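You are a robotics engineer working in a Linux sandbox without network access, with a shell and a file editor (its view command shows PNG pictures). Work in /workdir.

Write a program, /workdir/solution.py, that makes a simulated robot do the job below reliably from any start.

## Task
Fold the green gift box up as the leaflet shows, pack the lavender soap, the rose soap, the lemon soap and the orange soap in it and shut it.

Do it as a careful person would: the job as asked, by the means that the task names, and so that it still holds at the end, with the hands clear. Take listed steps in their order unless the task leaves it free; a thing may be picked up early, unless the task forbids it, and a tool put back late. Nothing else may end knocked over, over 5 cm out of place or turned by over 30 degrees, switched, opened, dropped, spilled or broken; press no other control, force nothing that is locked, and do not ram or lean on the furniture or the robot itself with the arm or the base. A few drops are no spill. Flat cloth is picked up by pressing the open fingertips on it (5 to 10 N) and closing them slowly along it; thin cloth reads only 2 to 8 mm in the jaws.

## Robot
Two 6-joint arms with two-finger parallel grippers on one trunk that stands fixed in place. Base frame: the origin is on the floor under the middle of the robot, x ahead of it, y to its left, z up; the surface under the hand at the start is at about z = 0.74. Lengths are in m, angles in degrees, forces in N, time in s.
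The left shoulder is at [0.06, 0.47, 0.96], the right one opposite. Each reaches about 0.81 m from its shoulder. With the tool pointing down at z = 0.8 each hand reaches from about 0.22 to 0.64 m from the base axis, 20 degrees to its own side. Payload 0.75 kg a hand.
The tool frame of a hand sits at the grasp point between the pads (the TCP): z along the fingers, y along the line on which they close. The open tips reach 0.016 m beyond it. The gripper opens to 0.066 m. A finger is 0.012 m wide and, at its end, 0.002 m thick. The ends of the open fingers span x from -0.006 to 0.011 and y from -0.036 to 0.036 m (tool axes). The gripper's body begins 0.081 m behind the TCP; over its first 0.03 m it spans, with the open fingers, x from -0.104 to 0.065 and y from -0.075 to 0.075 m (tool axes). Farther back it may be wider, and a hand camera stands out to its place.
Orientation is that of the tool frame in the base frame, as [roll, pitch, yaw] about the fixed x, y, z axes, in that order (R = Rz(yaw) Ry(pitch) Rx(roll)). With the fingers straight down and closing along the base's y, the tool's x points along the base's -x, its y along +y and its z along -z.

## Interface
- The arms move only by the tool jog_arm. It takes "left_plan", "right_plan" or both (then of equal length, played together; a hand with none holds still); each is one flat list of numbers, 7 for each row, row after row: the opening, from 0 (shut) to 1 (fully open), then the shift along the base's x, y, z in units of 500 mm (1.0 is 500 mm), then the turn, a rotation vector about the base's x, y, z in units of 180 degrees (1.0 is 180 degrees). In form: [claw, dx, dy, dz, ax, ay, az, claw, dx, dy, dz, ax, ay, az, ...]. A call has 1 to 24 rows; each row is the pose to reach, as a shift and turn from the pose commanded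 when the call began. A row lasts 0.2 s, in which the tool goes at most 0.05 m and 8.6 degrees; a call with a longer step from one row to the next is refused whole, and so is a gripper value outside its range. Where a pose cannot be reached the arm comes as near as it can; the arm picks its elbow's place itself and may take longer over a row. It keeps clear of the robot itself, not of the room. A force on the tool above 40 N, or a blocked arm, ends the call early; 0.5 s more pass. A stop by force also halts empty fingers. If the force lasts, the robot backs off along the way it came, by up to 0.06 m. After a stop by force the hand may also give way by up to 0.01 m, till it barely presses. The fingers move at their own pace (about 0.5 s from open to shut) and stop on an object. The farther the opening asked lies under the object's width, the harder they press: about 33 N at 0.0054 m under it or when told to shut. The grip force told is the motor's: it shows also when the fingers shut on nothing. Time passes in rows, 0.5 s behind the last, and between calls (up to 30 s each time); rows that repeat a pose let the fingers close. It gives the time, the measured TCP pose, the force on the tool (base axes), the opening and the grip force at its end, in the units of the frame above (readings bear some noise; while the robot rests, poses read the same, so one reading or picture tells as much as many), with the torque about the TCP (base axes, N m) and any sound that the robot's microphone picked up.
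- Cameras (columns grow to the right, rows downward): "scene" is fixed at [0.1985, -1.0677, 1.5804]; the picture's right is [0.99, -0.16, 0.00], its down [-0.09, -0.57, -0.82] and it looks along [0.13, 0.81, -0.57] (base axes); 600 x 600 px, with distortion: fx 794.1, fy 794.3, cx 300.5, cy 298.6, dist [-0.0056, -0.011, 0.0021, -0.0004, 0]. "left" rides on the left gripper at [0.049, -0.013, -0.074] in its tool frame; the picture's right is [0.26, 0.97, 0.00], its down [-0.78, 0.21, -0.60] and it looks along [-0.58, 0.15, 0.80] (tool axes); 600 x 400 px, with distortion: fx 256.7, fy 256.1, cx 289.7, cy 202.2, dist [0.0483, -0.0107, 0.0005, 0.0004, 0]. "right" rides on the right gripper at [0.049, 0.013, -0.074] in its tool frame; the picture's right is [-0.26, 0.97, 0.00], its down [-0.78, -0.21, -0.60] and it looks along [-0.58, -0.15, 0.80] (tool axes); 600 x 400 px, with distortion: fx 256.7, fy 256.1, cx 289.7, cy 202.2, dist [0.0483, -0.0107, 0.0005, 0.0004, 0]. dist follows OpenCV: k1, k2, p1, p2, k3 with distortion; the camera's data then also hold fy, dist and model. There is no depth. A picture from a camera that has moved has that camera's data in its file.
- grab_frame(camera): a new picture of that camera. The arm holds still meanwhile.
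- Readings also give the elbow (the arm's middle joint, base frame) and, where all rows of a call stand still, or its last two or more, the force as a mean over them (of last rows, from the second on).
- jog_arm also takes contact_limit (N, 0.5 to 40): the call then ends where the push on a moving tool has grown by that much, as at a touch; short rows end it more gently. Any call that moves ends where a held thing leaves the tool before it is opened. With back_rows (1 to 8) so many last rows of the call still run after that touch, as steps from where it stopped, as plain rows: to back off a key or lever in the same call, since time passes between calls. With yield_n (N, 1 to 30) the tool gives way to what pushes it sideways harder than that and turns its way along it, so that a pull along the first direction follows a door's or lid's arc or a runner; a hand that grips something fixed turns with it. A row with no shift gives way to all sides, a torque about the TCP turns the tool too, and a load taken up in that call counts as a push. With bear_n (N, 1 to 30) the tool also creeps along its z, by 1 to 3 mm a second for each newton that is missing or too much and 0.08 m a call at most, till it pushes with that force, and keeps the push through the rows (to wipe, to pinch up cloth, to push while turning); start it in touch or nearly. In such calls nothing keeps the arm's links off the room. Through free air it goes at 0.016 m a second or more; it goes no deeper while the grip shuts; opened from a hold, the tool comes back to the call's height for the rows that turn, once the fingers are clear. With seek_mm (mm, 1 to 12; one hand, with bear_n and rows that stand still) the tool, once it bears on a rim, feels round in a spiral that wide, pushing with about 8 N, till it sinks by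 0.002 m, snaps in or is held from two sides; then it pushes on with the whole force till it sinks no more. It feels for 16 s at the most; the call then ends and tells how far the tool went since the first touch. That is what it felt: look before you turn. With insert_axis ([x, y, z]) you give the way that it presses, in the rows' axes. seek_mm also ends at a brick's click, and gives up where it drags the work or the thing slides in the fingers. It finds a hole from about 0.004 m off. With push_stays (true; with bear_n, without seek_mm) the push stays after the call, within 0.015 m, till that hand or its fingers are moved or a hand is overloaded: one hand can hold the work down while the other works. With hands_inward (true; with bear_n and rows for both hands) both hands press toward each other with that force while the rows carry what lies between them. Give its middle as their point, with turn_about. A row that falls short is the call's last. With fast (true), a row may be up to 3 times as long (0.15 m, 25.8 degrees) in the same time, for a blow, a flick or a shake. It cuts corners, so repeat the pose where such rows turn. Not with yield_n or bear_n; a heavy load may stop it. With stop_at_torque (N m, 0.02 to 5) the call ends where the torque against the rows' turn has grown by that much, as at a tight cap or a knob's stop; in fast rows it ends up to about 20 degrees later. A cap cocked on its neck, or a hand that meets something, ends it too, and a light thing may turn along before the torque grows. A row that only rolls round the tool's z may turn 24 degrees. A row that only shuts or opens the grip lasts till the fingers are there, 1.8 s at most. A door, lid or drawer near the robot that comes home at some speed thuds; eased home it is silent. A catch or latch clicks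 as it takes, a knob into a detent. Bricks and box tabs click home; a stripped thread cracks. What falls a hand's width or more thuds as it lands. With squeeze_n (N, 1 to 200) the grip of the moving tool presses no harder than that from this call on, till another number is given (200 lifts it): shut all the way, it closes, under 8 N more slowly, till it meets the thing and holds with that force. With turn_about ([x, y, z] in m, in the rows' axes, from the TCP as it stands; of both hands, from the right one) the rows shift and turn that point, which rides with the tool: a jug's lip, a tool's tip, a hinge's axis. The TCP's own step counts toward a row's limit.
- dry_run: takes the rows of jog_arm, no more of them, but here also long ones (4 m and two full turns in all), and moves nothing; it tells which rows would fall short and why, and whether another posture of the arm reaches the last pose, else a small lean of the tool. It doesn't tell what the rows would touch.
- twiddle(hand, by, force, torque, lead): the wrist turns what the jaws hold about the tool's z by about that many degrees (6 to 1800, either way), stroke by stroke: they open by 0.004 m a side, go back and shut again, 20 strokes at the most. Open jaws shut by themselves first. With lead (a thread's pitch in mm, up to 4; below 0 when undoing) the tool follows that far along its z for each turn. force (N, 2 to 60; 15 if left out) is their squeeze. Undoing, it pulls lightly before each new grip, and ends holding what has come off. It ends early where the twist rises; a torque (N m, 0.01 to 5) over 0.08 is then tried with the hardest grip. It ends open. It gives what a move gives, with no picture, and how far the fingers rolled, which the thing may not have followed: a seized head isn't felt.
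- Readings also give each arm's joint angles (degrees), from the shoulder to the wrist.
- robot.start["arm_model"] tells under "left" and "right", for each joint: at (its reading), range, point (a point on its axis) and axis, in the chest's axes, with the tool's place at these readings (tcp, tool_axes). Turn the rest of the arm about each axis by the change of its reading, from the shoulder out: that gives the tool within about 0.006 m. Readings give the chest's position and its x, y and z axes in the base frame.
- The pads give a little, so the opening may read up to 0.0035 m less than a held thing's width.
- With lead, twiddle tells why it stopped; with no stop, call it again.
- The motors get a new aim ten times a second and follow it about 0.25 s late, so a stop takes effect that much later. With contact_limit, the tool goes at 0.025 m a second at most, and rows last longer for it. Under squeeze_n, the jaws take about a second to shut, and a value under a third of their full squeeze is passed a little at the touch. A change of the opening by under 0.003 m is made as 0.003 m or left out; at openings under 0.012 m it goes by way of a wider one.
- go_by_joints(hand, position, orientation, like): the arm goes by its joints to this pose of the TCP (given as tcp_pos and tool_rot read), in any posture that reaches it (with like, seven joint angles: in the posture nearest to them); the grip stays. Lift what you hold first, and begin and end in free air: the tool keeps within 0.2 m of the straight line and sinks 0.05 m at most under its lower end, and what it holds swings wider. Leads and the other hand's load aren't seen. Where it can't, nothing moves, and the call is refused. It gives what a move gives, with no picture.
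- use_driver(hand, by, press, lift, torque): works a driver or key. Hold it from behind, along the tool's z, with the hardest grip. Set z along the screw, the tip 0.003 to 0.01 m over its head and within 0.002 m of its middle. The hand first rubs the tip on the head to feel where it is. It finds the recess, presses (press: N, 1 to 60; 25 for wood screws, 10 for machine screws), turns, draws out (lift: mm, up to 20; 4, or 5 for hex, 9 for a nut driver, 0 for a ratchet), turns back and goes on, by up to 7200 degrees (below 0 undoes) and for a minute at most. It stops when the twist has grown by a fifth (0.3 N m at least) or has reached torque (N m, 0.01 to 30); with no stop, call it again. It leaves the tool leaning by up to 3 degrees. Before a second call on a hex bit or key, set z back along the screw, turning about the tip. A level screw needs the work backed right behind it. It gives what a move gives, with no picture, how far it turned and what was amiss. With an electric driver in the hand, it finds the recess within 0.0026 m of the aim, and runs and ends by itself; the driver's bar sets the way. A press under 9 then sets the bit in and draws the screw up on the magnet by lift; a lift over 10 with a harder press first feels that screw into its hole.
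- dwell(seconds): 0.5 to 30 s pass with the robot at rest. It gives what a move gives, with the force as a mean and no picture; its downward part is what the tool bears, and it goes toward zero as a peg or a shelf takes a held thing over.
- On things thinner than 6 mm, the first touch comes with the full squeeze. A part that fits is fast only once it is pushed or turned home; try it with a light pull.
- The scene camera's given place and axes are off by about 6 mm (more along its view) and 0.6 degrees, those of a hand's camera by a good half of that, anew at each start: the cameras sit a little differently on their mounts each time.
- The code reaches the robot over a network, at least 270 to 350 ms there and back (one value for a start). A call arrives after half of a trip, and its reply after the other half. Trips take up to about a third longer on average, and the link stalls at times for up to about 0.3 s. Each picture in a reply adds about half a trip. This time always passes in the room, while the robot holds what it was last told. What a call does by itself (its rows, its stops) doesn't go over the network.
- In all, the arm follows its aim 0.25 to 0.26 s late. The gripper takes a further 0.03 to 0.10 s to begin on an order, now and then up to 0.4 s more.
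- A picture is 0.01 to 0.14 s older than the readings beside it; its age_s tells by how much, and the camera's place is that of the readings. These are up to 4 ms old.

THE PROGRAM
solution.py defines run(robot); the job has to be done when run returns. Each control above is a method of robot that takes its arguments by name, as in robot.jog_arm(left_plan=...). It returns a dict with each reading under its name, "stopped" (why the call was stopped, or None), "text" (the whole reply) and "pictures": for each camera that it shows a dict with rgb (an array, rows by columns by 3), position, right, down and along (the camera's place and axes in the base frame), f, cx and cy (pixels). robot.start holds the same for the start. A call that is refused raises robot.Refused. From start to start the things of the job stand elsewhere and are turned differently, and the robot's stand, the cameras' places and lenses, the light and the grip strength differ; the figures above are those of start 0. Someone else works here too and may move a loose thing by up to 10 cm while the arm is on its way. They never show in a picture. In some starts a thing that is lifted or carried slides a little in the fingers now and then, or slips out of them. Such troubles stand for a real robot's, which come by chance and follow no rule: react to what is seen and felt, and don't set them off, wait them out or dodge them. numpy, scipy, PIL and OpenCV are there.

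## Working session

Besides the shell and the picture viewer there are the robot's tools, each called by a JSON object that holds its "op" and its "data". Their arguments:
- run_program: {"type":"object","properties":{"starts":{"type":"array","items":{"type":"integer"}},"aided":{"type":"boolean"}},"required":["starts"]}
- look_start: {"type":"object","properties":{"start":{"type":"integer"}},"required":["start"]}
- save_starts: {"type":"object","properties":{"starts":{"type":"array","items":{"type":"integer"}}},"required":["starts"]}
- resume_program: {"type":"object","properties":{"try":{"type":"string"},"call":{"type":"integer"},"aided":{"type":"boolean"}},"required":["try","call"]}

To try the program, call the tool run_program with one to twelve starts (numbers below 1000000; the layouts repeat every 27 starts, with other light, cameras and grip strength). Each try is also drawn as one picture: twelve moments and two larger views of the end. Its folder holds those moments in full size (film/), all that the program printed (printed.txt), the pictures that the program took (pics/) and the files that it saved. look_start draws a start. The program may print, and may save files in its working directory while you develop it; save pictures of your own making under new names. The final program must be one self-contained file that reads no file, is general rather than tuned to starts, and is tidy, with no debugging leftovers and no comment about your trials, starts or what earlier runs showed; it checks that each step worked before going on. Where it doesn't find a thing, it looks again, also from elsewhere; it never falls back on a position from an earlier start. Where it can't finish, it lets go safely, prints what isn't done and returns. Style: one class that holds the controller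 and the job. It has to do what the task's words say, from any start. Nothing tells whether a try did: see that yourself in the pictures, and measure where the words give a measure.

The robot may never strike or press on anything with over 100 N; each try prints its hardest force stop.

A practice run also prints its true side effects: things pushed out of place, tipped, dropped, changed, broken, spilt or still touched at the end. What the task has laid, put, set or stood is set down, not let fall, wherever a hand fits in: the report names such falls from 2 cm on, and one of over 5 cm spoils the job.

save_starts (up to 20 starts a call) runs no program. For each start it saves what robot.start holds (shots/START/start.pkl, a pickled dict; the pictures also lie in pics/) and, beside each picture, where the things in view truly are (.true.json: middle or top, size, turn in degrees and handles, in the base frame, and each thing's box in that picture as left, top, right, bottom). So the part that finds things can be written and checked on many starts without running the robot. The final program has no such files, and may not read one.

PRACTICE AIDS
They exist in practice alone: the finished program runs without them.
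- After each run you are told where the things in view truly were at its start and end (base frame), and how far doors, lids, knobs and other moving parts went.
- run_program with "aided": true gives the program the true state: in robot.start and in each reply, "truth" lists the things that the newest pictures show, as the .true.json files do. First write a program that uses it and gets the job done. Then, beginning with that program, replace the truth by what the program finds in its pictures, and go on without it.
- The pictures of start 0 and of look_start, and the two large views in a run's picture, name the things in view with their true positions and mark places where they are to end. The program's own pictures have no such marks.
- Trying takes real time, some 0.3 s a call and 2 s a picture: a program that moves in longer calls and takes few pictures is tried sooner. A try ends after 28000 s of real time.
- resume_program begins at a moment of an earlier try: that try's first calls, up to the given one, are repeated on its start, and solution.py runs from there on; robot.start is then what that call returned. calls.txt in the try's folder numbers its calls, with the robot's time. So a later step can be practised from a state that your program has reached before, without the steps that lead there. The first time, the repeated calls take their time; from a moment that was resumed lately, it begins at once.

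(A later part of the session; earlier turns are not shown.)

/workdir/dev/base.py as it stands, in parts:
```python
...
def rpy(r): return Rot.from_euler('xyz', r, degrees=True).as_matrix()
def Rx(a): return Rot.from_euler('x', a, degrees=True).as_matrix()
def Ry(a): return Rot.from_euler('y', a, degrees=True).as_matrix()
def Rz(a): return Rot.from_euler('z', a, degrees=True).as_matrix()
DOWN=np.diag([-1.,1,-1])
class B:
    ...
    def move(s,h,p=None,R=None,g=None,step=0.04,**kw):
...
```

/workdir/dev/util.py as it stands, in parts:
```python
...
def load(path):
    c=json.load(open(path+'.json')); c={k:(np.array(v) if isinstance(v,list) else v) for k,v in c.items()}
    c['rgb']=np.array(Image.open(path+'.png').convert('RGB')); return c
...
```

View /workdir/dev/v.png

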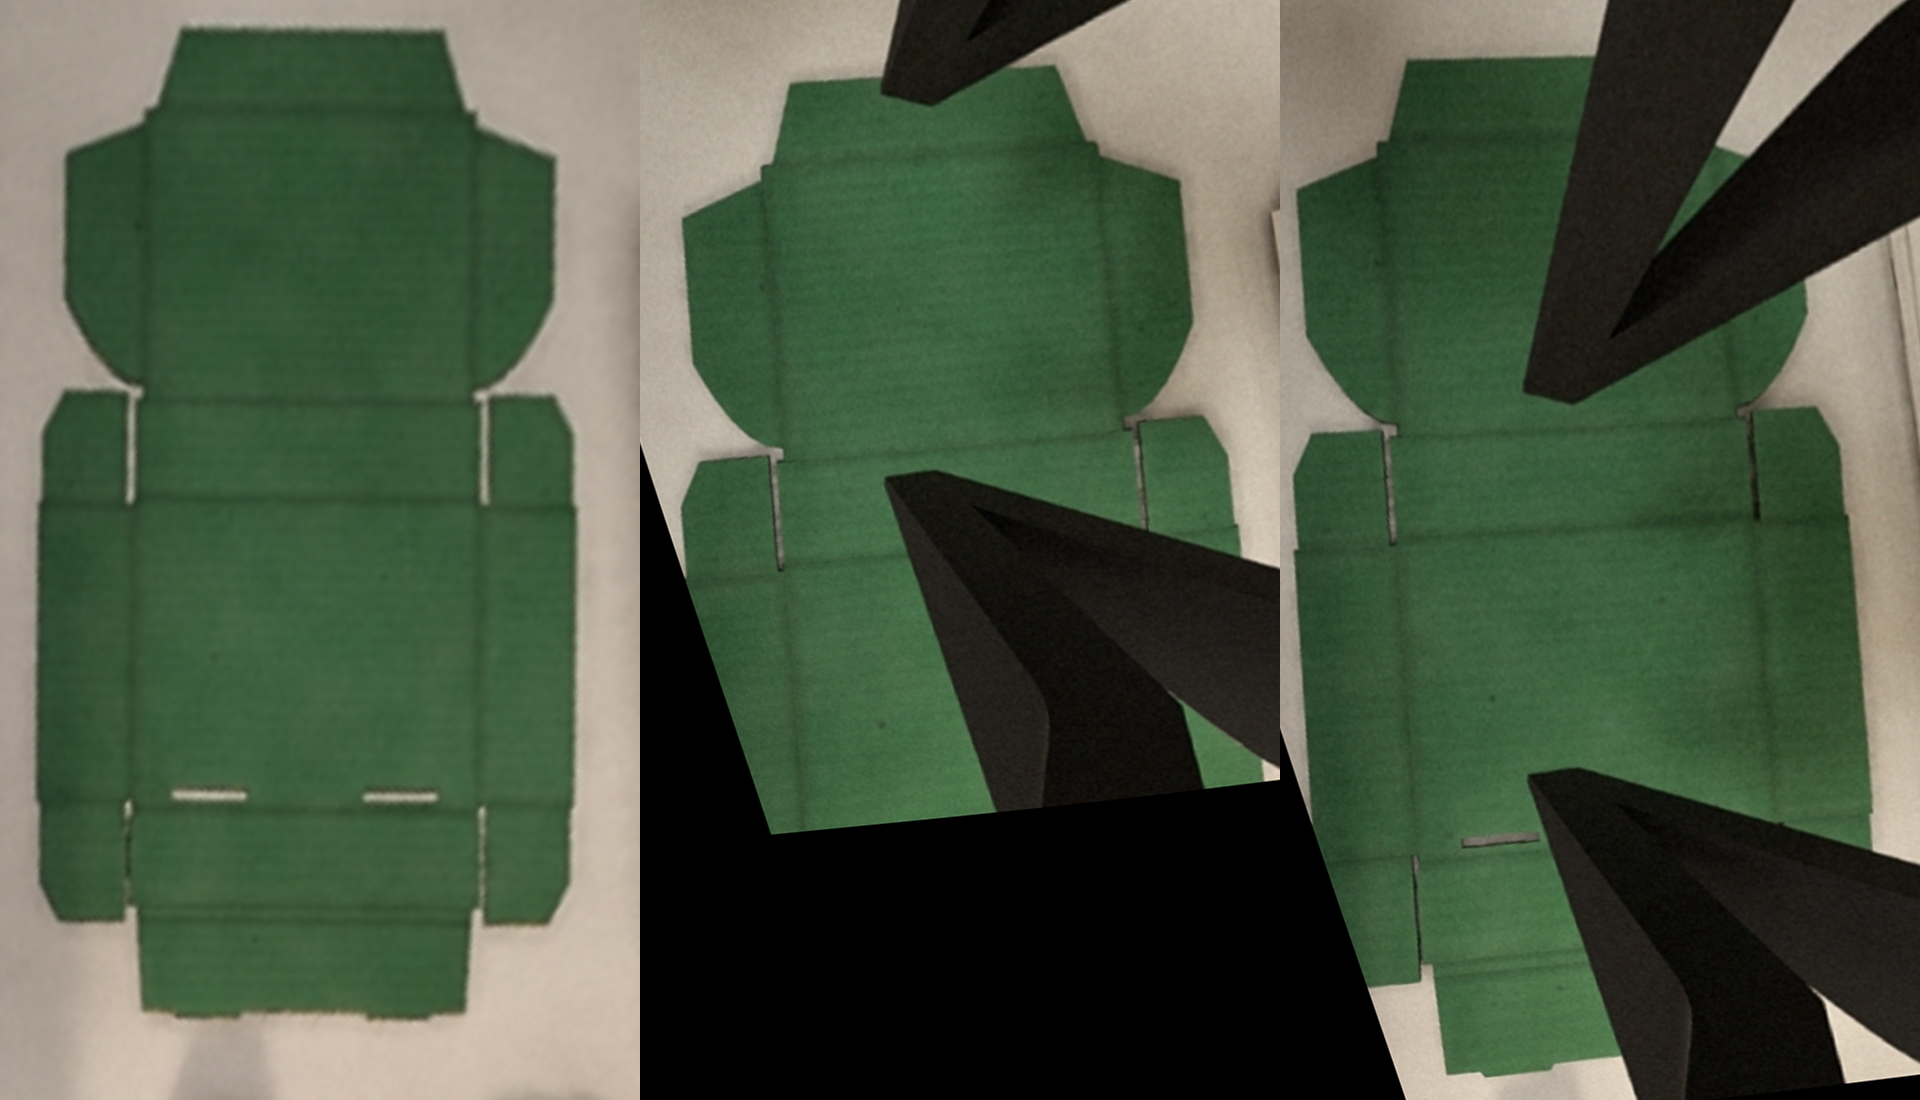

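```bash
cd /workdir; pip list 2>/dev/null | head -30; python3 - <<'E'
import json,numpy as np
D=[]
for s in range(27):
    T={}
    for c in ['scene','left','right']:
        for t in json.load(open(f'shots/{s}/pics/000_{c}.true.json'))['things']:
            if 'gift' in t['name']:
                n=t['name'][15:]
                for k in('centre','pivot'):
                    if k in t: T[n+'.'+k]=np.array(t[k][:2])
                if 'handles' in t: T[n+'.h']=np.array(t['handles'][0][:2])
                if n=='': yaw=t['yaw']
    D.append([T,np.radians(yaw),T['.centre'].copy()])
R=lambda a:np.array([[np.cos(a),-np.sin(a)],[np.sin(a),np.cos(a)]])
for it in range(10):
    M={}
    for T,a,c in D:
        for k,p in T.items(): M.setdefault(k,[]).append(R(-a)@(p-c))
    N={k:len(v) for k,v in M.items()}
    M={k:np.mean(v,0) for k,v in M.items()}
    for d in D:
        A=np.array([M[k] for k in d[0]]);Bb=np.array(list(d[0].values()))
        a0=A-A.mean(0);b0=Bb-Bb.mean(0)
        d[1]=np.arctan2((a0[:,0]*b0[:,1]-a0[:,1]*b0[:,0]).sum(),(a0*b0).sum()); d[2]=Bb.mean(0)-R(d[1])@A.mean(0)
for k in sorted(M): print(k,((M[k]-M['.centre'])*1000).round(1),N[k])
json.dump([[*d[2],np.degrees(d[1])] for d in D],open('dev/true_pose.json','w'))
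E
```

```text
.centre [0. 0.] 27
back wall.centre [ -0.  100.7] 27
back wall.pivot [ 0.  76.5] 27
front wall.centre [  -0.  -100.8] 27
front wall.pivot [ -0.1 -76.6] 27
inner wall.centre [-1.00e-01 -1.55e+02] 24
inner wall.h [  -0.  -170.8] 24
inner wall.pivot [-1.000e-01 -1.314e+02] 24
left back ear.centre [-110.4  100.3] 26
left back ear.h [-100.8  120.7] 26
left back ear.pivot [-111.3   73.2] 26
left front ear.centre [-110.6 -102.4] 23
left front ear.h [-100.9 -125.2] 23
left front ear.pivot [-111.4  -73.1] 23
left lid wing.centre [-100.3  199.3] 9
left lid wing.h [-113.8  210.5] 9
left lid wing.pivot [-81.9 196.3] 9
left side.centre [-110.8    0. ] 26
left side.pivot [-86.5   0. ] 26
lid.centre [  0.2 196.1] 7
lid.pivot [ -0.2 124.7] 7
right back ear.centre [110.5 100.1] 18
right back ear.h [106.3 120.6] 18
right back ear.pivot [111.3  73.2] 18
right front ear.centre [ 110.3 -102.5] 24
right front ear.h [ 106.1 -125.2] 24
right front ear.pivot [111.2 -73.3] 24
right lid wing.centre [100.2 199.2] 3
right lid wing.h [114.2 210.3] 3
right lid wing.pivot [ 82.  196.3] 3
right side.centre [ 1.106e+02 -1.000e-01] 27
right side.pivot [86.4 -0.1] 27
wall top.centre [  -0.2 -128.2] 27
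wall top.pivot [  -0.2 -124.6] 27
```

```bash
cd /workdir
cat > dev/kin.py <<'E'
class Arm:
    IDX=[0,1,3,4,5,6]
    def __init__(s,m,chest=(0,0,0.96)):
        s.q0=np.radians(np.array(m['at'])[s.IDX]); s.pt=np.array(m['point'])[s.IDX]+chest
        s.ax=np.array(m['axis'])[s.IDX]; s.ax/=np.linalg.norm(s.ax,axis=1)[:,None]
        s.tcp=np.array(m['tcp'])+chest; s.R0=Rot.from_matrix(np.array(m['tool_axes']).T).as_matrix()
        s.lim=np.radians(np.array(m['range'])[s.IDX])
    def fk(s,q,jac=False):
        R=np.eye(3); t=np.zeros(3); A=[];P=[]
        for i in range(6):
            A.append(R@s.ax[i]); P.append(R@s.pt[i]+t)
            Ri=cv2.Rodrigues(s.ax[i]*(q[i]-s.q0[i]))[0]
            t=t+R@(s.pt[i]-Ri@s.pt[i]); R=R@Ri
        p=R@s.tcp+t; R=R@s.R0
        if not jac: return p,R
        A=np.array(A);P=np.array(P)
        return p,R,np.vstack([np.cross(A,p-P).T,A.T])
    def ik(s,p,R,q):
        q=q.copy()
        for it in range(40):
            pp,RR,J=s.fk(q,True); e=np.r_[p-pp,cv2.Rodrigues(R@RR.T)[0].ravel()]
            if np.abs(e).max()<1e-6: break
            d=np.linalg.solve(J.T@J+1e-6*np.eye(6),J.T@e); d*=min(1,0.3/np.abs(d).max())
            q=np.clip(q+d,s.lim[:,0],s.lim[:,1])
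        return q,np.abs(e).max()<1e-4
E
cat > dev/e2.py <<'E'
def run(robot):
    b=B(robot); arm={h:Arm(robot.start['arm_model'][h]) for h in b.p}
    box=[t for t in robot.start['truth'] if t['name']=='green gift box'][0]
    c=np.array(box['centre']); Rb=Rz(box['yaw'])
    rng=np.random.default_rng(int(c[0]*1000)); log=[]
    def rec(h,pic):
        l=b.last; log.append(dict(h=h,cp=b.p[h].tolist(),cR=b.R[h].tolist(),pic=pic,**{k[len(h)+1:]:v for k,v in l.items() if k.startswith(h+'_')},chest=l['chest position'],text=l['text']))
    for h,sg in (('left',1),('right',-1)):
        o='right' if h=='left' else 'left'
        b.move(o,[0.33,-sg*0.45,1.0],DOWN)
        q=np.radians(np.array(b.last[h+'_joint angles'])[Arm.IDX]); n=0
        while n<14:
            p=c+Rb@np.array([rng.uniform(-.1,.06),rng.uniform(-.13,.15),rng.uniform(.08,.2)])
            d=p-np.array([.06,sg*.47,0]); az=np.degrees(np.arctan2(d[1],d[0]))
            R=Rz(az+rng.uniform(-30,30))@Ry(-rng.uniform(0,40))@Rz(rng.uniform(-40,40)+(0 if rng.random()<.5 else -az))@DOWN
            q2,ok=arm[h].ik(p,R,q)
            if not ok or q2[2]<.35 or abs(q2[4])<.3 or p[0]<.26 or p[0]>0.44 or R[2,:]@np.array([-.58,0,.8])>-.45: continue
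            q=q2; n+=1
            b.move(h,p,R); r=robot.grab_frame(camera=h)
            pic=r['pictures'][h]; np.savez_compressed(f'cal_{h}_{n}.npz',**pic); rec(h,f'cal_{h}_{n}.npz')
            if n%3==0:
                for k in range(3):
                    b.move(h,b.p[h]+rng.normal(0,.004,3)); rec(h,None)
        b.move(h,b.p[h]+[0,0,.1])
    json.dump(dict(log=log,model=robot.start['arm_model']),open('log.json','w'))
E
cat dev/base.py dev/kin.py dev/e2.py > solution.py
```

```text
(no output)
```

{"op": "run_program", "data": {"starts": [7,4,0], "aided": true}}

```text
start 7: the program ran to its end; ended at 113 s after 84 calls; force stops 0; side effects: none; picture: runs/004_start7/film.png
truly, at the start (base frame, m): green gift box middle [0.328, 0.01, 0.741], turned -23.0 degrees; lavender soap middle [0.302, -0.336, 0.749], turned -40.0 degrees; green gift box inside top [0.329, 0.012, 0.743], turned -23.0 degrees; rose soap middle [0.541, -0.19, 0.749], turned -144.0 degrees; lemon soap middle [0.372, -0.245, 0.749], turned -47.0 degrees; orange soap middle [0.435, -0.343, 0.749], turned -50.0 degrees; green gift box left side middle [0.227, 0.054, 0.741], turned to 0.0 degrees (shut 90.0, open 0.0); green gift box front wall middle [0.288, -0.082, 0.741], turned to -0.0 degrees (shut 90.0, open 0.0); green gift box wall top middle [0.278, -0.108, 0.741], turned to -0.0 degrees (shut 90.0, open 0.0); green gift box back wall middle [0.368, 0.103, 0.741], turned to -0.0 degrees (shut 90.0, open 0.0); green gift box inner wall middle [0.267, -0.132, 0.741], turned to 0.0 degrees (shut 90.0, open 0.0); green gift box right side middle [0.43, -0.034, 0.741], turned to 0.0 degrees (shut 90.0, open 0.0); green gift box left back ear middle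 [0.267, 0.146, 0.741], turned to 0.0 degrees (shut 90.0, open 0.0); green gift box right front ear middle [0.389, -0.128, 0.741], turned to -0.0 degrees (shut 90.0, open 0.0); green gift box right back ear middle [0.47, 0.058, 0.741], turned to 0.0 degrees (shut 90.0, open 0.0); green gift box lid middle [0.406, 0.19, 0.741], turned to 0.0 degrees (shut 90.0, open 0.0)
truly, at the end (base frame, m): green gift box middle [0.328, 0.01, 0.741], turned -23.0 degrees; lavender soap middle [0.302, -0.336, 0.749], turned -40.0 degrees; green gift box inside top [0.329, 0.012, 0.743], turned -23.0 degrees; rose soap middle [0.541, -0.19, 0.749], turned -144.0 degrees; lemon soap middle [0.372, -0.245, 0.749], turned -47.0 degrees; orange soap middle [0.435, -0.343, 0.749], turned -50.0 degrees; green gift box front wall middle [0.288, -0.082, 0.741], turned to -0.0 degrees (shut 90.0, open 0.0); green gift box wall top middle [0.278, -0.108, 0.741], turned to -0.0 degrees (shut 90.0, open 0.0); green gift box right front ear middle [0.389, -0.128, 0.741], turned to -0.0 degrees (shut 90.0, open 0.0); green gift box inner wall middle [0.267, -0.132, 0.741], turned to 0.0 degrees (shut 90.0, open 0.0); green gift box right side middle [0.43, -0.034, 0.741], turned to 0.0 degrees (shut 90.0, open 0.0); green gift box left side middle [0.227, 0.054, 0.741], turned to 0.0 degrees (shut 90.0, open 0.0); green gift box back wall middle [0.368, 0.103, 0.741], turned to -0.0 degrees (shut 90.0, open 0.0); green gift box lid flap middle [0.442, 0.274, 0.741], turned to 0.0 degrees (shut 90.0, open 0.0); green gift box right back ear middle [0.47, 0.058, 0.741], turned to 0.0 degrees (shut 90.0, open 0.0); green gift box left lid wing middle [0.315, 0.233, 0.741], turned to 0.0 degrees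 (shut 90.0, open 0.0)
truly, parts that move: green gift box left side turns from 90 (shut) to 0 (open) degrees: 0 at the start, 0 to 0 on the way, 0 at the end; green gift box front wall turns from 90 (shut) to 0 (open) degrees: -0 at the start, -0 to -0 on the way, -0 at the end; green gift box wall top turns from 90 (shut) to 0 (open) degrees: -0 at the start, -0 to -0 on the way, -0 at the end; green gift box back wall turns from 90 (shut) to 0 (open) degrees: -0 at the start, -0 to -0 on the way, -0 at the end; green gift box inner wall turns from 90 (shut) to 0 (open) degrees: 0 at the start, 0 to 0 on the way, 0 at the end; green gift box right side turns from 90 (shut) to 0 (open) degrees: 0 at the start, 0 to 0 on the way, 0 at the end; green gift box left back ear turns from 90 (shut) to 0 (open) degrees: 0 at the start, 0 to 0 on the way, 0 at the end; green gift box right front ear turns from 90 (shut) to 0 (open) degrees: -0 at the start, -0 to -0 on the way, -0 at the end

start 4: the program ran to its end; ended at 106 s after 84 calls; force stops 0; side effects: none; picture: runs/004_start4/film.png
truly, at the start (base frame, m): green gift box middle [0.311, 0.092, 0.741], turned -1.0 degrees; lavender soap middle [0.405, -0.182, 0.749], turned 7.0 degrees; green gift box inside top [0.311, 0.094, 0.743], turned -1.0 degrees; rose soap middle [0.512, -0.066, 0.749], turned -107.0 degrees; lemon soap middle [0.541, -0.16, 0.749], turned 129.0 degrees; orange soap middle [0.47, -0.356, 0.749], turned 43.0 degrees; green gift box front wall middle [0.309, -0.009, 0.741], turned to -0.0 degrees (shut 90.0, open 0.0); green gift box wall top middle [0.308, -0.036, 0.741], turned to -0.0 degrees (shut 90.0, open 0.0); green gift box left side middle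 [0.201, 0.094, 0.741], turned to 0.0 degrees (shut 90.0, open 0.0); green gift box left front ear middle [0.198, -0.008, 0.741], turned to -0.0 degrees (shut 90.0, open 0.0); green gift box inner wall middle [0.308, -0.063, 0.741], turned to 0.0 degrees (shut 90.0, open 0.0); green gift box right side middle [0.422, 0.09, 0.741], turned to 0.0 degrees (shut 90.0, open 0.0); green gift box right front ear middle [0.419, -0.013, 0.741], turned to -0.0 degrees (shut 90.0, open 0.0); green gift box back wall middle [0.313, 0.193, 0.741], turned to -0.0 degrees (shut 90.0, open 0.0); green gift box left back ear middle [0.203, 0.195, 0.741], turned to 0.0 degrees (shut 90.0, open 0.0); green gift box right back ear middle [0.424, 0.19, 0.741], turned to 0.0 degrees (shut 90.0, open 0.0)
truly, at the end (base frame, m): green gift box middle [0.311, 0.092, 0.741], turned -1.0 degrees; lavender soap middle [0.405, -0.182, 0.749], turned 7.0 degrees; green gift box inside top [0.311, 0.094, 0.743], turned -1.0 degrees; rose soap middle [0.512, -0.066, 0.749], turned -107.0 degrees; lemon soap middle [0.541, -0.16, 0.749], turned 129.0 degrees; orange soap middle [0.47, -0.356, 0.749], turned 43.0 degrees; green gift box wall top middle [0.308, -0.036, 0.741], turned to -0.0 degrees (shut 90.0, open 0.0); green gift box inner wall middle [0.308, -0.063, 0.741], turned to 0.0 degrees (shut 90.0, open 0.0); green gift box front wall middle [0.309, -0.009, 0.741], turned to -0.0 degrees (shut 90.0, open 0.0); green gift box left front ear middle [0.198, -0.008, 0.741], turned to -0.0 degrees (shut 90.0, open 0.0); green gift box right front ear middle [0.419, -0.013, 0.741], turned to -0.0 degrees (shut 90.0, open 0.0); green gift box left side middle [0.201, 0.094, 0.741], turned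 to 0.0 degrees (shut 90.0, open 0.0); green gift box right side middle [0.422, 0.09, 0.741], turned to 0.0 degrees (shut 90.0, open 0.0); green gift box lid flap middle [0.317, 0.379, 0.741], turned to 0.0 degrees (shut 90.0, open 0.0); green gift box back wall middle [0.313, 0.193, 0.741], turned to -0.0 degrees (shut 90.0, open 0.0); green gift box left back ear middle [0.203, 0.195, 0.741], turned to 0.0 degrees (shut 90.0, open 0.0)
truly, parts that move: green gift box front wall turns from 90 (shut) to 0 (open) degrees: -0 at the start, -0 to -0 on the way, -0 at the end; green gift box wall top turns from 90 (shut) to 0 (open) degrees: -0 at the start, -0 to -0 on the way, -0 at the end; green gift box left side turns from 90 (shut) to 0 (open) degrees: 0 at the start, 0 to 0 on the way, 0 at the end; green gift box left front ear turns from 90 (shut) to 0 (open) degrees: -0 at the start, -0 to -0 on the way, -0 at the end; green gift box inner wall turns from 90 (shut) to 0 (open) degrees: 0 at the start, 0 to 0 on the way, 0 at the end; green gift box right side turns from 90 (shut) to 0 (open) degrees: 0 at the start, 0 to 0 on the way, 0 at the end; green gift box right front ear turns from 90 (shut) to 0 (open) degrees: -0 at the start, -0 to -0 on the way, -0 at the end; green gift box back wall turns from 90 (shut) to 0 (open) degrees: -0 at the start, -0 to -0 on the way, -0 at the end

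start 0: the program ran to its end; ended at 121 s after 84 calls; force stops 0; side effects: none; picture: runs/004_start0/film.png
truly, at the start (base frame, m): green gift box middle [0.378, 0.081, 0.741], turned 4.0 degrees; lavender soap middle [0.414, -0.27, 0.749], turned 112.0 degrees; green gift box inside top [0.378, 0.083, 0.743], turned 4.0 degrees; rose soap middle [0.31, -0.249, 0.749], turned 76.0 degrees; lemon soap middle [0.398, -0.146, 0.749], turned 37.0 degrees; orange soap middle [0.524, -0.268, 0.749], turned -22.0 degrees; green gift box front wall middle [0.385, -0.019, 0.741], turned to -0.0 degrees (shut 90.0, open 0.0); green gift box left side middle [0.268, 0.074, 0.741], turned to 0.0 degrees (shut 90.0, open 0.0); green gift box wall top middle [0.387, -0.046, 0.741], turned to -0.0 degrees (shut 90.0, open 0.0); green gift box left front ear middle [0.275, -0.029, 0.741], turned to -0.0 degrees (shut 90.0, open 0.0); green gift box inner wall middle [0.389, -0.073, 0.741], turned to 0.0 degrees (shut 90.0, open 0.0); green gift box back wall middle [0.371, 0.182, 0.741], turned to -0.0 degrees (shut 90.0, open 0.0); green gift box right side middle [0.488, 0.089, 0.741], turned to 0.0 degrees (shut 90.0, open 0.0); green gift box right front ear middle [0.495, -0.013, 0.741], turned to -0.0 degrees (shut 90.0, open 0.0); green gift box left back ear middle [0.261, 0.174, 0.741], turned to 0.0 degrees (shut 90.0, open 0.0); green gift box right back ear middle [0.481, 0.189, 0.741], turned to 0.0 degrees (shut 90.0, open 0.0)
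truly, at the end (base frame, m): green gift box middle [0.378, 0.081, 0.741], turned 4.0 degrees; lavender soap middle [0.414, -0.27, 0.749], turned 112.0 degrees; green gift box inside top [0.378, 0.083, 0.743], turned 4.0 degrees; rose soap middle [0.31, -0.249, 0.749], turned 76.0 degrees; lemon soap middle [0.398, -0.146, 0.749], turned 37.0 degrees; orange soap middle [0.524, -0.268, 0.749], turned -22.0 degrees; green gift box front wall middle [0.385, -0.019, 0.741], turned to -0.0 degrees (shut 90.0, open 0.0); green gift box wall top middle [0.387, -0.046, 0.741], turned to -0.0 degrees (shut 90.0, open 0.0); green gift box inner wall middle [0.389, -0.073, 0.741], turned to 0.0 degrees (shut 90.0, open 0.0); green gift box right front ear middle [0.495, -0.013, 0.741], turned to -0.0 degrees (shut 90.0, open 0.0); green gift box left front ear middle [0.275, -0.029, 0.741], turned to -0.0 degrees (shut 90.0, open 0.0); green gift box right side middle [0.488, 0.089, 0.741], turned to 0.0 degrees (shut 90.0, open 0.0); green gift box left side middle [0.268, 0.074, 0.741], turned to 0.0 degrees (shut 90.0, open 0.0); green gift box back wall middle [0.371, 0.182, 0.741], turned to -0.0 degrees (shut 90.0, open 0.0); green gift box lid flap middle [0.358, 0.368, 0.741], turned to 0.0 degrees (shut 90.0, open 0.0); green gift box right back ear middle [0.481, 0.189, 0.741], turned to 0.0 degrees (shut 90.0, open 0.0)
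truly, parts that move: green gift box front wall turns from 90 (shut) to 0 (open) degrees: -0 at the start, -0 to -0 on the way, -0 at the end; green gift box left side turns from 90 (shut) to 0 (open) degrees: 0 at the start, 0 to 0 on the way, 0 at the end; green gift box wall top turns from 90 (shut) to 0 (open) degrees: -0 at the start, -0 to -0 on the way, -0 at the end; green gift box left front ear turns from 90 (shut) to 0 (open) degrees: -0 at the start, -0 to -0 on the way, -0 at the end; green gift box inner wall turns from 90 (shut) to 0 (open) degrees: 0 at the start, 0 to 0 on the way, 0 at the end; green gift box back wall turns from 90 (shut) to 0 (open) degrees: -0 at the start, -0 to -0 on the way, -0 at the end; green gift box right side turns from 90 (shut) to 0 (open) degrees: 0 at the start, 0 to 0 on the way, 0 at the end; green gift box right front ear turns from 90 (shut) to 0 (open) degrees: -0 at the start, -0 to -0 on the way, -0 at the end
```

```bash
cd /workdir; cat > dev/a1.py <<'E'
exec(open('dev/base.py').read()); exec(open('dev/kin.py').read())
np.set_printoptions(precision=2,suppress=True,linewidth=200)
for s in (7,4,0):
    D=json.load(open(f'runs/004_start{s}/log.json'))
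    for h in ('left','right'):
        a=Arm(D['model'][h]); prev=None; E=[];rows=[]
        for l in D['log']:
            if l['h']!=h: continue
            q=np.radians(np.array(l['joint angles'])[Arm.IDX]); p,R,J=a.fk(q,True)
            E.append(np.r_[(p-l['tcp_pos'])*1000,np.degrees(Rot.from_matrix(R@rpy(l['tool_rot']).T).as_rotvec())])
            qc,ok=a.ik(np.array(l['cp']),np.array(l['cR']),q)
            tau=J.T@np.r_[l['wrist_force'],l['ft_torque']]
            if prev is not None: rows.append(np.r_[np.degrees(qc-prev),np.degrees(q-qc),tau])
            prev=qc
        rows=np.array(rows)
        print(s,h,'fk err',np.abs(E).max(0))
        if s==7 and h=='left': print(rows)
        for j in range(6):
            big=np.abs(rows[:,j])>3; A=np.c_[np.ones(big.sum()),np.sign(rows[big,j])]; c=np.linalg.lstsq(A,rows[big,6+j],rcond=None)[0]
            k=np.polyfit(np.radians(rows[:,6+j]),rows[:,12+j],1)
            print('  j',j,'bias,fric',c,'res',(rows[big,6+j]-A@c).std().round(2),'k',k,(np.polyval(k,np.radians(rows[:,6+j]))-rows[:,12+j]).std().round(2))
E
python3 dev/a1.py
```

```text
7 left fk err [0.62 0.66 0.7  0.1  0.09 0.08]
[[   6.43   -9.62    8.47    4.56  -12.13   -1.82   -0.57    2.17   -1.16    1.27    1.33   -1.02   -0.23   -0.56   -3.48    0.05   -2.39    0.  ]
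 [  -1.52  -10.87   20.3   -28.74   -7.61   97.81    0.55    1.44   -0.36   -0.88    0.34    0.57    0.59    0.71   -1.72    0.04   -1.49    0.05]
 [   0.51    0.78   -0.69   -0.25    0.1     0.65    0.14    0.67    0.33   -0.73    0.44    0.32   -0.44    1.32    1.62    0.16    0.53    0.02]
 [   0.41   -0.24    0.04   -0.1     0.33    0.38    0.22    0.81    0.29   -0.83    0.4     0.34   -0.71    1.98    1.33    0.07    0.16    0.02]
 [  -0.01   -0.76   -0.08    0.3     0.77   -0.45    0.33    1.27    0.27   -1.14    0.33    0.79   -0.02    1.23   -0.24   -0.04   -0.67   -0.03]
 [  -6.03   14.64  -21.13   23.3    22.25 -112.82   -0.45   -0.77    0.29    1.46    0.78   -0.69    0.04    1.92    4.06   -0.03    2.35    0.04]
 [  -3.7    -3.09   16.17   17.27  -29.25  -62.26   -0.35    1.82   -1.87    0.58    3.44   -0.22    0.46   -0.24   -2.92    0.3    -1.67   -0.05]
 [   9.82    8.18  -19.34  -10.04    7.62   93.86   -0.37   -1.16    1.67    1.52   -0.68   -1.39    0.54    0.9     3.47   -0.02    2.24    0.01]
 [   0.41   -0.18   -0.95   -0.36    1.06    0.72   -0.38   -0.88    1.81    1.38   -0.74   -1.21    0.04    1.25    3.19   -0.08    1.91    0.04]
 [  -0.78   -0.14   -0.11    0.39    0.35   -0.93   -0.1    -0.74    1.22    1.09   -0.49   -0.78    1.06    1.45    3.54    0.01    2.15   -0.05]
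 [   0.14    0.88   -1.12   -0.1     0.22    0.22   -0.24   -1.02    1.24    1.19   -0.51   -0.99    0.26    1.33    3.76   -0.15    2.38   -0.02]
 [   1.83  -13.6    28.58   -3.52   -6.27  -60.68   -0.96    1.48   -1.24    2.51    2.36   -2.12   -0.3     0.26   -2.84    0.07   -1.84    0.05]
 [  -8.5     4.15   -5.74   22.56   -6.48   63.87   -0.06   -1.07    1.      0.55    0.14   -0.88    0.86    0.62    2.74   -0.25    1.62   -0.07]
 [  -3.43  -15.76   25.56  -24.59    9.43  -53.35   -0.63    0.79   -1.36    2.24    2.41   -1.63   -0.02    0.1    -2.39    0.13   -1.52    0.04]
 [   0.55    0.61    1.45    0.02   -2.08    0.47   -0.98    0.18   -1.02    2.02    2.39   -2.2    -0.56   -0.38   -2.57   -0.14   -1.33    0.01]
 [  -0.73    0.98    0.49    0.15   -1.45   -0.89   -0.55   -0.8    -0.71    1.97    2.35   -1.82    0.01   -0.82   -1.96   -0.03   -0.79   -0.05]
 [  -1.85   -0.22    0.39    0.23   -0.11   -2.01   -0.5    -0.59   -0.7     1.94    2.46   -1.7    -0.11   -0.56   -1.77   -0.07   -0.77   -0.05]
 [   7.94   28.15  -49.62    0.25   20.41   -4.64   -0.84   -0.74    0.22    1.69    1.75   -1.06    0.12    1.06    3.28   -0.11    2.22   -0.01]
 [   0.22  -29.71   32.55    1.49   -5.2   -29.86   -0.87    2.28   -2.53    1.5     3.25   -1.2    -0.03   -0.36   -2.87    0.     -1.89   -0.07]
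 [  -3.6    22.22  -25.42    5.46   -1.55   -6.72   -0.27   -0.34   -0.31    1.04    2.7    -0.68    0.43    1.07    3.4    -0.18    2.14   -0.02]
 [   0.03    0.88   -1.44   -0.07    0.54    0.15   -0.3    -0.13   -0.67    1.12    2.76   -0.83    1.04    1.31    3.58    0.01    2.24   -0.03]
 [  -0.13   -0.38    1.29    0.14   -0.88   -0.33   -0.27    0.35   -2.07    0.98    3.44   -0.7    -0.17   -1.41   -1.11   -0.02   -0.24   -0.02]
 [   0.41    0.56   -0.44   -0.09   -0.18    0.43   -0.68   -0.     -1.62    1.07    3.52   -1.03   -0.34   -0.67    0.9    -0.18    1.06    0.01]
 [   0.84  -13.4    31.08   -9.93  -10.76  138.4     0.18    0.59   -0.     -0.2     0.37   -0.23   -0.24    0.1    -2.69   -0.13   -1.65   -0.04]
 [  -1.58   -6.5    -4.23   -2.12   -3.85  -51.59   -0.24    1.09    0.62    1.42    0.52   -1.25    0.25    2.4     1.68   -0.04    0.47   -0.08]]
  j 0 bias,fric [-0.47 -0.12] res 0.19 k [15.16  0.19] 0.45
  j 1 bias,fric [ 0.32 -1.14] res 0.48 k [-11.61   0.61] 0.96
  j 2 bias,fric [-0.32 -0.9 ] res 0.72 k [97.18  0.85] 1.83
  j 3 bias,fric [ 1.01 -0.03] res 0.99 k [-0.91 -0.01] 0.12
  j 4 bias,fric [ 1.27 -0.2 ] res 1.24 k [-26.34   0.85] 1.52
  j 5 bias,fric [-0.79  0.31] res 0.62 k [ 0.04 -0.01] 0.04
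7 right fk err [0.67 0.55 0.78 0.12 0.08 0.09]
  j 0 bias,fric [ 0.07 -0.18] res 0.2 k [11.91  0.03] 0.32
  j 1 bias,fric [ 0.63 -1.32] res 0.25 k [-21.1    0.49] 0.79
  j 2 bias,fric [ 1.   -0.87] res 0.39 k [136.14  -1.46] 1.84
  j 3 bias,fric [-0.31 -0.03] res 0.71 k [-1.31 -0.  ] 0.1
  j 4 bias,fric [-0.26 -0.56] res 0.49 k [-44.6   0.3] 1.84
  j 5 bias,fric [ 0.16 -0.18] res 0.5 k [ 0.61 -0.  ] 0.03
4 left fk err [0.5  0.87 0.51 0.08 0.11 0.11]
  j 0 bias,fric [-0.19 -0.25] res 0.39 k [ 7.55 -0.02] 0.24
  j 1 bias,fric [-0.84 -0.9 ] res 0.43 k [-2.99  0.27] 0.84
  j 2 bias,fric [ 0.88 -0.53] res 0.38 k [142.39  -1.86] 1.62
  j 3 bias,fric [ 0.17 -0.41] res 1.38 k [1.15 0.  ] 0.09
  j 4 bias,fric [ 0.32 -0.19] res 0.63 k [-9.23  0.25] 1.3
  j 5 bias,fric [-0.38 -0.38] res 1.03 k [-0.27  0.  ] 0.03
4 right fk err [0.6  0.51 0.72 0.14 0.15 0.13]
  j 0 bias,fric [-0.01 -0.04] res 0.29 k [27.48  0.12] 0.32
  j 1 bias,fric [ 0.25 -1.71] res 0.49 k [-14.47   0.5 ] 0.9
  j 2 bias,fric [ 1.5 -1.7] res 1.07 k [69.26 -1.48] 1.61
  j 3 bias,fric [-0.26 -0.09] res 0.9 k [0.81 0.02] 0.13
  j 4 bias,fric [-0.48 -1.02] res 0.85 k [-49.46  -0.38] 1.45
  j 5 bias,fric [ 0.1  -0.25] res 0.72 k [0.03 0.  ] 0.03
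0 left fk err [0.46 0.49 0.74 0.1  0.1  0.13]
  j 0 bias,fric [-0.31 -0.11] res 0.31 k [18.36  0.09] 0.28
  j 1 bias,fric [-0.18 -1.03] res 0.48 k [2.61 0.47] 0.62
  j 2 bias,fric [ 0.48 -0.64] res 0.62 k [119.01  -0.17] 1.76
  j 3 bias,fric [ 1.07 -0.03] res 0.94 k [-1.72  0.02] 0.1
  j 4 bias,fric [ 0.56 -0.35] res 0.86 k [-15.78   0.47] 1.36
  j 5 bias,fric [-0.92 -0.13] res 0.9 k [-0.07 -0.01] 0.02
0 right fk err [0.7  0.53 0.71 0.15 0.1  0.07]
  j 0 bias,fric [0.05 0.06] res 0.26 k [-4.15  0.  ] 0.43
  j 1 bias,fric [-0.71 -1.1 ] res 0.76 k [-21.28   0.81] 0.93
  j 2 bias,fric [ 4.39 -1.9 ] res 3.98 k [14.45  0.22] 2.61
  j 3 bias,fric [-0.46  0.64] res 1.08 k [-1.54 -0.  ] 0.12
  j 4 bias,fric [-2.31 -1.17] res 2.42 k [-18.07   0.43] 1.96
  j 5 bias,fric [0.19 0.41] res 0.79 k [0.26 0.01] 0.04
```

```bash
cd /workdir; cat > dev/a1.py <<'E'
exec(open('dev/base.py').read()); exec(open('dev/kin.py').read())
np.set_printoptions(precision=1,suppress=True,linewidth=200)
for s,h in ((7,'left'),(0,'right')):
    D=json.load(open(f'runs/004_start{s}/log.json'))
    a=Arm(D['model'][h]); prev=None
    for l in D['log']:
        if l['h']!=h: continue
        q=np.radians(np.array(l['joint angles'])[Arm.IDX]); p,R,J=a.fk(q,True)
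        e=np.r_[(np.array(l['tcp_pos'])-l['cp'])*1000,np.degrees(Rot.from_matrix(rpy(l['tool_rot'])@np.array(l['cR']).T).as_rotvec())]
        extra=[x for x in l['text'].split('\n') if not x.startswith(('left','right','chest','time'))]
        print(e,np.degrees(q),l['wrist_force'],l['ft_torque'],extra)
E
python3 dev/a1.py
```

```text
[-0.2 -1.1 10.  -0.9  0.6 -0.1] [54.9 38.9 64.5  2.8 66.7 10.5] [2.4, -3.1, 3.6] [0.13, 0.03, 0.0] []
[  1.7   1.  -15.2   1.4   1.8  -0.3] [61.  32.2 72.4  7.5 55.   8.3] [6.4, -11.8, 0.3] [0.15, 0.02, 0.01] []
[ -1.5  -2.  -10.    1.4   0.   -0.3] [ 60.6  20.6  93.5 -23.4  46.4 107.7] [3.7, -7.0, -2.3] [-0.17, 0.02, -0.03] []
[-0.3  3.2 -7.2  1.4  0.   0. ] [ 60.7  20.6  93.5 -23.5  46.6 108.1] [-0.8, 2.8, -2.7] [-0.17, -0.02, -0.06] []
[-0.7  2.4 -8.7  1.6  0.  -0. ] [ 61.2  20.5  93.5 -23.7  46.9 108.5] [1.3, 0.8, -4.2] [-0.16, 0.0, -0.06] []
[ -0.9   2.5 -12.    1.8   0.    0.1] [ 61.3  20.2  93.4 -23.7  47.6 108.5] [2.4, -3.0, -3.0] [-0.13, -0.06, -0.09] []
[-2.6  2.   5.8 -0.6  1.3  0.2] [54.5 32.8 72.3  2.2 70.3 -5.8] [-7.1, 10.0, -2.6] [-0.11, -0.07, 0.04] []
[-3.1  2.1 -9.4  1.9  2.7 -0.6] [ 50.9  32.3  86.3  18.6  43.7 -67.6] [5.6, -9.4, -1.3] [0.19, 0.09, -0.09] []
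[-1.1  3.9  2.8 -0.7  0.6 -0.3] [60.7 37.5 70.5  9.5 47.2 25.1] [-6.7, 11.1, -0.2] [-0.12, -0.05, 0.02] []
[-1.6  4.2 -0.5 -0.4  0.7 -0.2] [61.1 37.6 69.7  9.  48.2 26. ] [-5.0, 9.7, -1.1] [-0.16, -0.02, 0.03] []
[-2.9  1.8  1.2 -0.5  0.6 -0.2] [60.6 37.6 69.   9.1 48.8 25.5] [-7.0, 9.8, -1.4] [-0.1, -0.14, 0.0] []
[-1.8  2.4  3.2 -0.6  0.5 -0.2] [60.6 38.2 67.9  9.1 49.  25.5] [-6.5, 11.7, -1.0] [-0.09, -0.09, 0.01] []
[ 0.4  3.7 -8.3  1.4  2.7  0.1] [ 61.7  27.1  94.    6.9  45.6 -36.3] [5.3, -9.5, -2.6] [0.13, 0.09, 0.03] []
[-3.   2.7  4.7 -0.3  0.1 -0.5] [54.1 28.7 90.5 27.5 36.9 28.8] [-5.6, 6.8, 0.3] [0.08, -0.01, -0.07] []
[-2.3 -0.5 -0.1  0.4  2.5  0.2] [ 50.1  14.8 113.7   4.6  48.6 -25.3] [4.8, -6.2, -2.5] [-0.01, 0.04, 0.04] []
[-0.3  1.5  3.   0.2  2.1  0.1] [ 50.3  14.8 115.5   4.4  46.5 -25.4] [5.8, -5.0, -0.9] [0.14, 0.11, 0.0] []
[-1.9 -0.1  8.1 -0.3  1.6 -0. ] [ 50.   14.8 116.3   4.5  45.  -25.9] [3.0, -3.6, 1.1] [0.15, 0.07, -0.06] []
[-2.4  0.4  6.7 -0.1  1.7 -0. ] [ 48.2  14.8 116.7   4.7  45.  -27.8] [3.3, -3.2, 0.4] [0.13, 0.08, -0.06] []
[-1.1  5.8  5.9  0.1  1.9  0.2] [ 55.8  42.8  68.    4.7  64.7 -31.8] [-6.4, 9.6, 0.6] [-0.03, -0.07, 0.0] []
[ 2.  -0.4 -4.9  1.7  2.7  0. ] [ 56.   16.1  97.8   6.   61.  -61.8] [4.9, -7.6, -0.4] [-0.04, -0.12, -0.05] []
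[-5.   4.5  3.8  0.9  1.9 -0.5] [ 53.   35.7  74.6  11.   58.9 -68. ] [-7.0, 9.1, -0.3] [-0.05, -0.12, 0.01] []
[-4.1  3.6  3.6  0.8  1.9 -0.6] [ 53.   36.8  72.8  11.   59.5 -68. ] [-8.1, 8.8, -0.7] [-0.09, -0.11, 0.0] []
[-1.9  0.1  6.7  0.6  1.8 -0.6] [ 52.9  36.9  72.7  11.   59.3 -68.2] [1.1, -1.0, 2.6] [0.16, 0.04, -0.03] []
[-0.5  3.4  6.9  0.7  1.8 -0.6] [ 52.9  37.1  72.7  11.   59.2 -68.1] [-2.3, 4.6, 2.4] [0.17, 0.08, -0.01] []
[-2.3  1.9 -4.4  0.9  0.4 -0.5] [ 54.6  24.3 105.4  -0.2  45.3  71.1] [5.8, -7.0, -3.0] [0.09, 0.05, -0.04] []
[ -5.2   4.5 -13.6   1.3   2.1  -0.3] [ 52.6  18.3 101.8  -0.7  41.6  18.5] [-0.3, -0.3, -4.7] [0.2, 0.04, -0.05] []
[-4.4 -6.6 -4.  -0.3  0.3 -0.4] [56.8 25.1 87.6 -0.5 50.2 -1.5] [-5.9, -7.0, 0.0] [-0.15, 0.03, -0.01] []
[-0.9 -2.8 -4.7 -0.9 -0.1 -0. ] [ 66.4  53.1  35.1 -10.6  74.4  68.2] [-7.5, -16.7, -2.3] [0.16, 0.0, 0.06] []
[ 1.6 -5.2 -6.4 -0.2  0.5 -0.3] [ 68.4  64.4  31.8   3.4  59.7 -11.1] [-7.2, -17.6, 0.9] [0.14, -0.15, -0.02] []
[ 0.1 -6.  -6.8 -0.5  0.7  0.1] [ 68.7  65.4  31.1   3.4  59.7 -11.2] [-6.0, -16.8, 1.3] [-0.16, 0.09, 0.01] []
[-2.  -3.5 -5.7 -0.3  0.4  0.3] [ 68.8  68.9  24.5   3.2  62.5 -11.1] [-7.5, -16.1, 0.8] [0.2, 0.0, -0.03] []
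[-5.6 -8.  -7.5 -0.3  0.4  0.3] [ 68.8  70.4  21.4   3.2  64.  -11.1] [-5.1, -14.4, 1.7] [0.16, -0.03, 0.0] []
[ -3.9  -4.7 -20.5  -1.4   0.4   0.3] [53.5 40.7 63.   0.1 69.1 29.5] [7.2, 10.8, -1.8] [0.17, -0.09, 0.01] []
[-5.5 -5.2 -5.  -1.  -0.4  0.6] [49.4 49.2 37.7 -1.  92.6 61.5] [-11.5, -12.8, -3.6] [0.15, -0.08, 0.02] []
[ -2.5  -9.7 -16.5  -1.2   0.1  -0.7] [62.4 47.2 59.5 -0.5 68.3 25.1] [5.9, 10.1, -0.5] [-0.19, 0.07, 0.0] []
[ -4.1 -11.3 -10.7  -0.9  -0.   -0.2] [62.7 47.2 59.3 -0.5 68.2 24.8] [-5.8, -9.5, -0.3] [-0.01, 0.02, -0.04] []
[ -2.2  -7.7 -10.3  -0.8  -0.2  -0.1] [62.8 47.2 59.6 -0.5 67.7 24.8] [4.8, 8.3, 0.4] [-0.21, 0.12, 0.01] []
[-3.4 -9.4 -5.4 -0.3 -0.3 -0. ] [63.2 47.1 59.2 -0.5 67.6 25.2] [-5.5, -12.8, -0.5] [0.2, -0.08, 0.03] []
[ -3.5 -10.6  -5.3  -1.4  -0.4  -0.1] [65.8 48.8 53.7  0.9 61.8 51.4] [-3.9, -12.3, 1.4] [-0.18, 0.12, 0.01] []
[-5.6 -8.3 -6.6  0.1  0.9  0.1] [ 53.8  54.8  43.4  10.4  62.5 -44.6] [-10.3, -14.9, -0.6] [0.11, -0.13, -0.03] []
[ -5.5 -11.4 -21.5  -3.    0.5  -0.6] [ 62.2  47.6  66.2 -12.7  35.5 113.8] [-2.4, -6.9, -1.6] [0.2, -0.04, -0.01] []
[ -6.1 -10.9 -16.5  -2.6   0.2  -0.6] [ 62.3  47.6  65.4 -12.9  35.8 113.9] [-4.7, -9.2, -0.5] [0.16, -0.13, 0.06] []
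[ -3.   -9.4 -13.1  -2.3   0.3  -0.7] [ 62.6  47.5  65.2 -12.9  36.  114.4] [2.4, 4.7, 0.1] [-0.15, 0.13, -0.08] []
[ -6.5  -9.9 -11.6  -2.4   0.3  -0.7] [ 62.2  47.6  65.1 -12.5  36.  113.7] [-4.6, -8.0, 0.8] [-0.2, 0.05, -0.03] []
[ -2.4  -8.5 -16.8  -1.2   0.2  -0.9] [62.  32.5 86.2  6.  49.8 27.2] [5.1, 8.7, -3.0] [0.18, -0.06, -0.12] []
[ -7.1  -9.5 -18.7  -2.3   0.8   0.2] [ 61.   29.6  87.9 -15.4  45.   62.2] [3.4, 6.2, -3.1] [-0.18, 0.14, -0.05] []
[ -5.3  -7.7 -17.   -2.8   0.3   0. ] [58.4 27.4 90.9 -9.5 42.6 94.8] [2.8, 5.6, -2.6] [0.03, 0.01, 0.01] []
[ -5.3  -7.5 -17.   -2.7   0.5  -0.4] [58.4 27.2 91.9 -9.5 41.8 95.3] [5.1, 9.4, -1.6] [-0.12, 0.14, -0.06] []
[ -3.3  -8.3 -16.8  -2.6   0.4  -0.5] [58.4 26.8 92.3 -9.6 41.7 95.5] [5.9, 9.2, -1.2] [-0.12, 0.14, -0.05] []
[ -6.4 -11.7 -19.9  -2.9   0.6  -0.4] [59.  26.7 92.2 -9.7 42.3 96. ] [-1.6, -3.2, -4.7] [0.2, -0.06, 0.02] []
[-6.5 -8.2 -4.2  0.3  0.8  0. ] [ 50.1  39.2  78.1   6.8  42.  -39.5] [-6.7, -7.7, 0.2] [0.16, -0.1, -0.06] []
[-4.8 -7.5 -4.  -0.9 -0.5  0.2] [51.7 43.2 66.2  2.7 61.4 41.7] [-8.3, -9.6, -0.4] [0.11, -0.13, 0.0] []
```

```bash
cd /workdir; cat > dev/e3.py <<'E'
def run(robot):
    np.set_printoptions(precision=2,suppress=True,linewidth=200)
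    b=B(robot); h='left'; a=Arm(robot.start['arm_model'][h])
    def Q(): 
        l=b.last; return a.ik(np.array(l[h+'_tcp_pos']),rpy(l[h+'_tool_rot']),np.radians(np.array(l[h+'_joint angles'])[Arm.IDX]))[0]
    p0=np.array([.36,.1,.85]);R0=Rx(-25)@DOWN
    b.move(h,p0,R0); q0,_=a.ik(p0,R0,Q())
    def go(dq,tag=''):
        b.move(h,*a.fk(q0+np.radians(dq)*np.ones(6))); print(tag,dq,np.degrees(Q()-q0),np.degrees(Q()-q0)-dq,b.last[h+'_wrist_force'],b.last['time_s'])
    for d in [-4,-3,-2,-1,0,1,2,1.5,1,.5,0,-.5,-1,-1.5,-2,-4,0,0]: go(d)
    b.last=robot.dwell(seconds=5); print('dwell',np.degrees(Q()-q0))
    print(robot.dry_run(left_plan=[1,1.5,0,0,0,0,0])['text'])
    print(robot.dry_run(left_plan=[1,0,0,0,0,0,0])['text'])
    for k in range(4):
        b.move(h,[.3,.25,.95],Rz(60*(k-1.5))@Ry(-20)@DOWN); go(-4); go(0,'again')
    b.last=robot.go_by_joints(hand=h,position=p0.tolist(),orientation=Rot.from_matrix(R0).as_euler('xyz',degrees=True).tolist()); print('gbj',np.degrees(Q()-q0),b.last['time_s'])
    go(-4);go(0);go(4);go(0)
    for k in range(3):
        b.move(h,p0+[0,0,.1],step=.01); b.move(h,p0,step=.01); print('slow',np.degrees(Q()-q0))
    b.move(h,g=0)
    r=b.move(h,p0-[0,0,.1],step=.005,contact_limit=4); print(r['text'])
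    r=robot.jog_arm(left_plan=[0,0,0,0,0,0,0]); print(r['text']); print('truth' in r, r.get('truth'))
E
cat dev/base.py dev/kin.py dev/e3.py > solution.py
```

```text
(no output)
```

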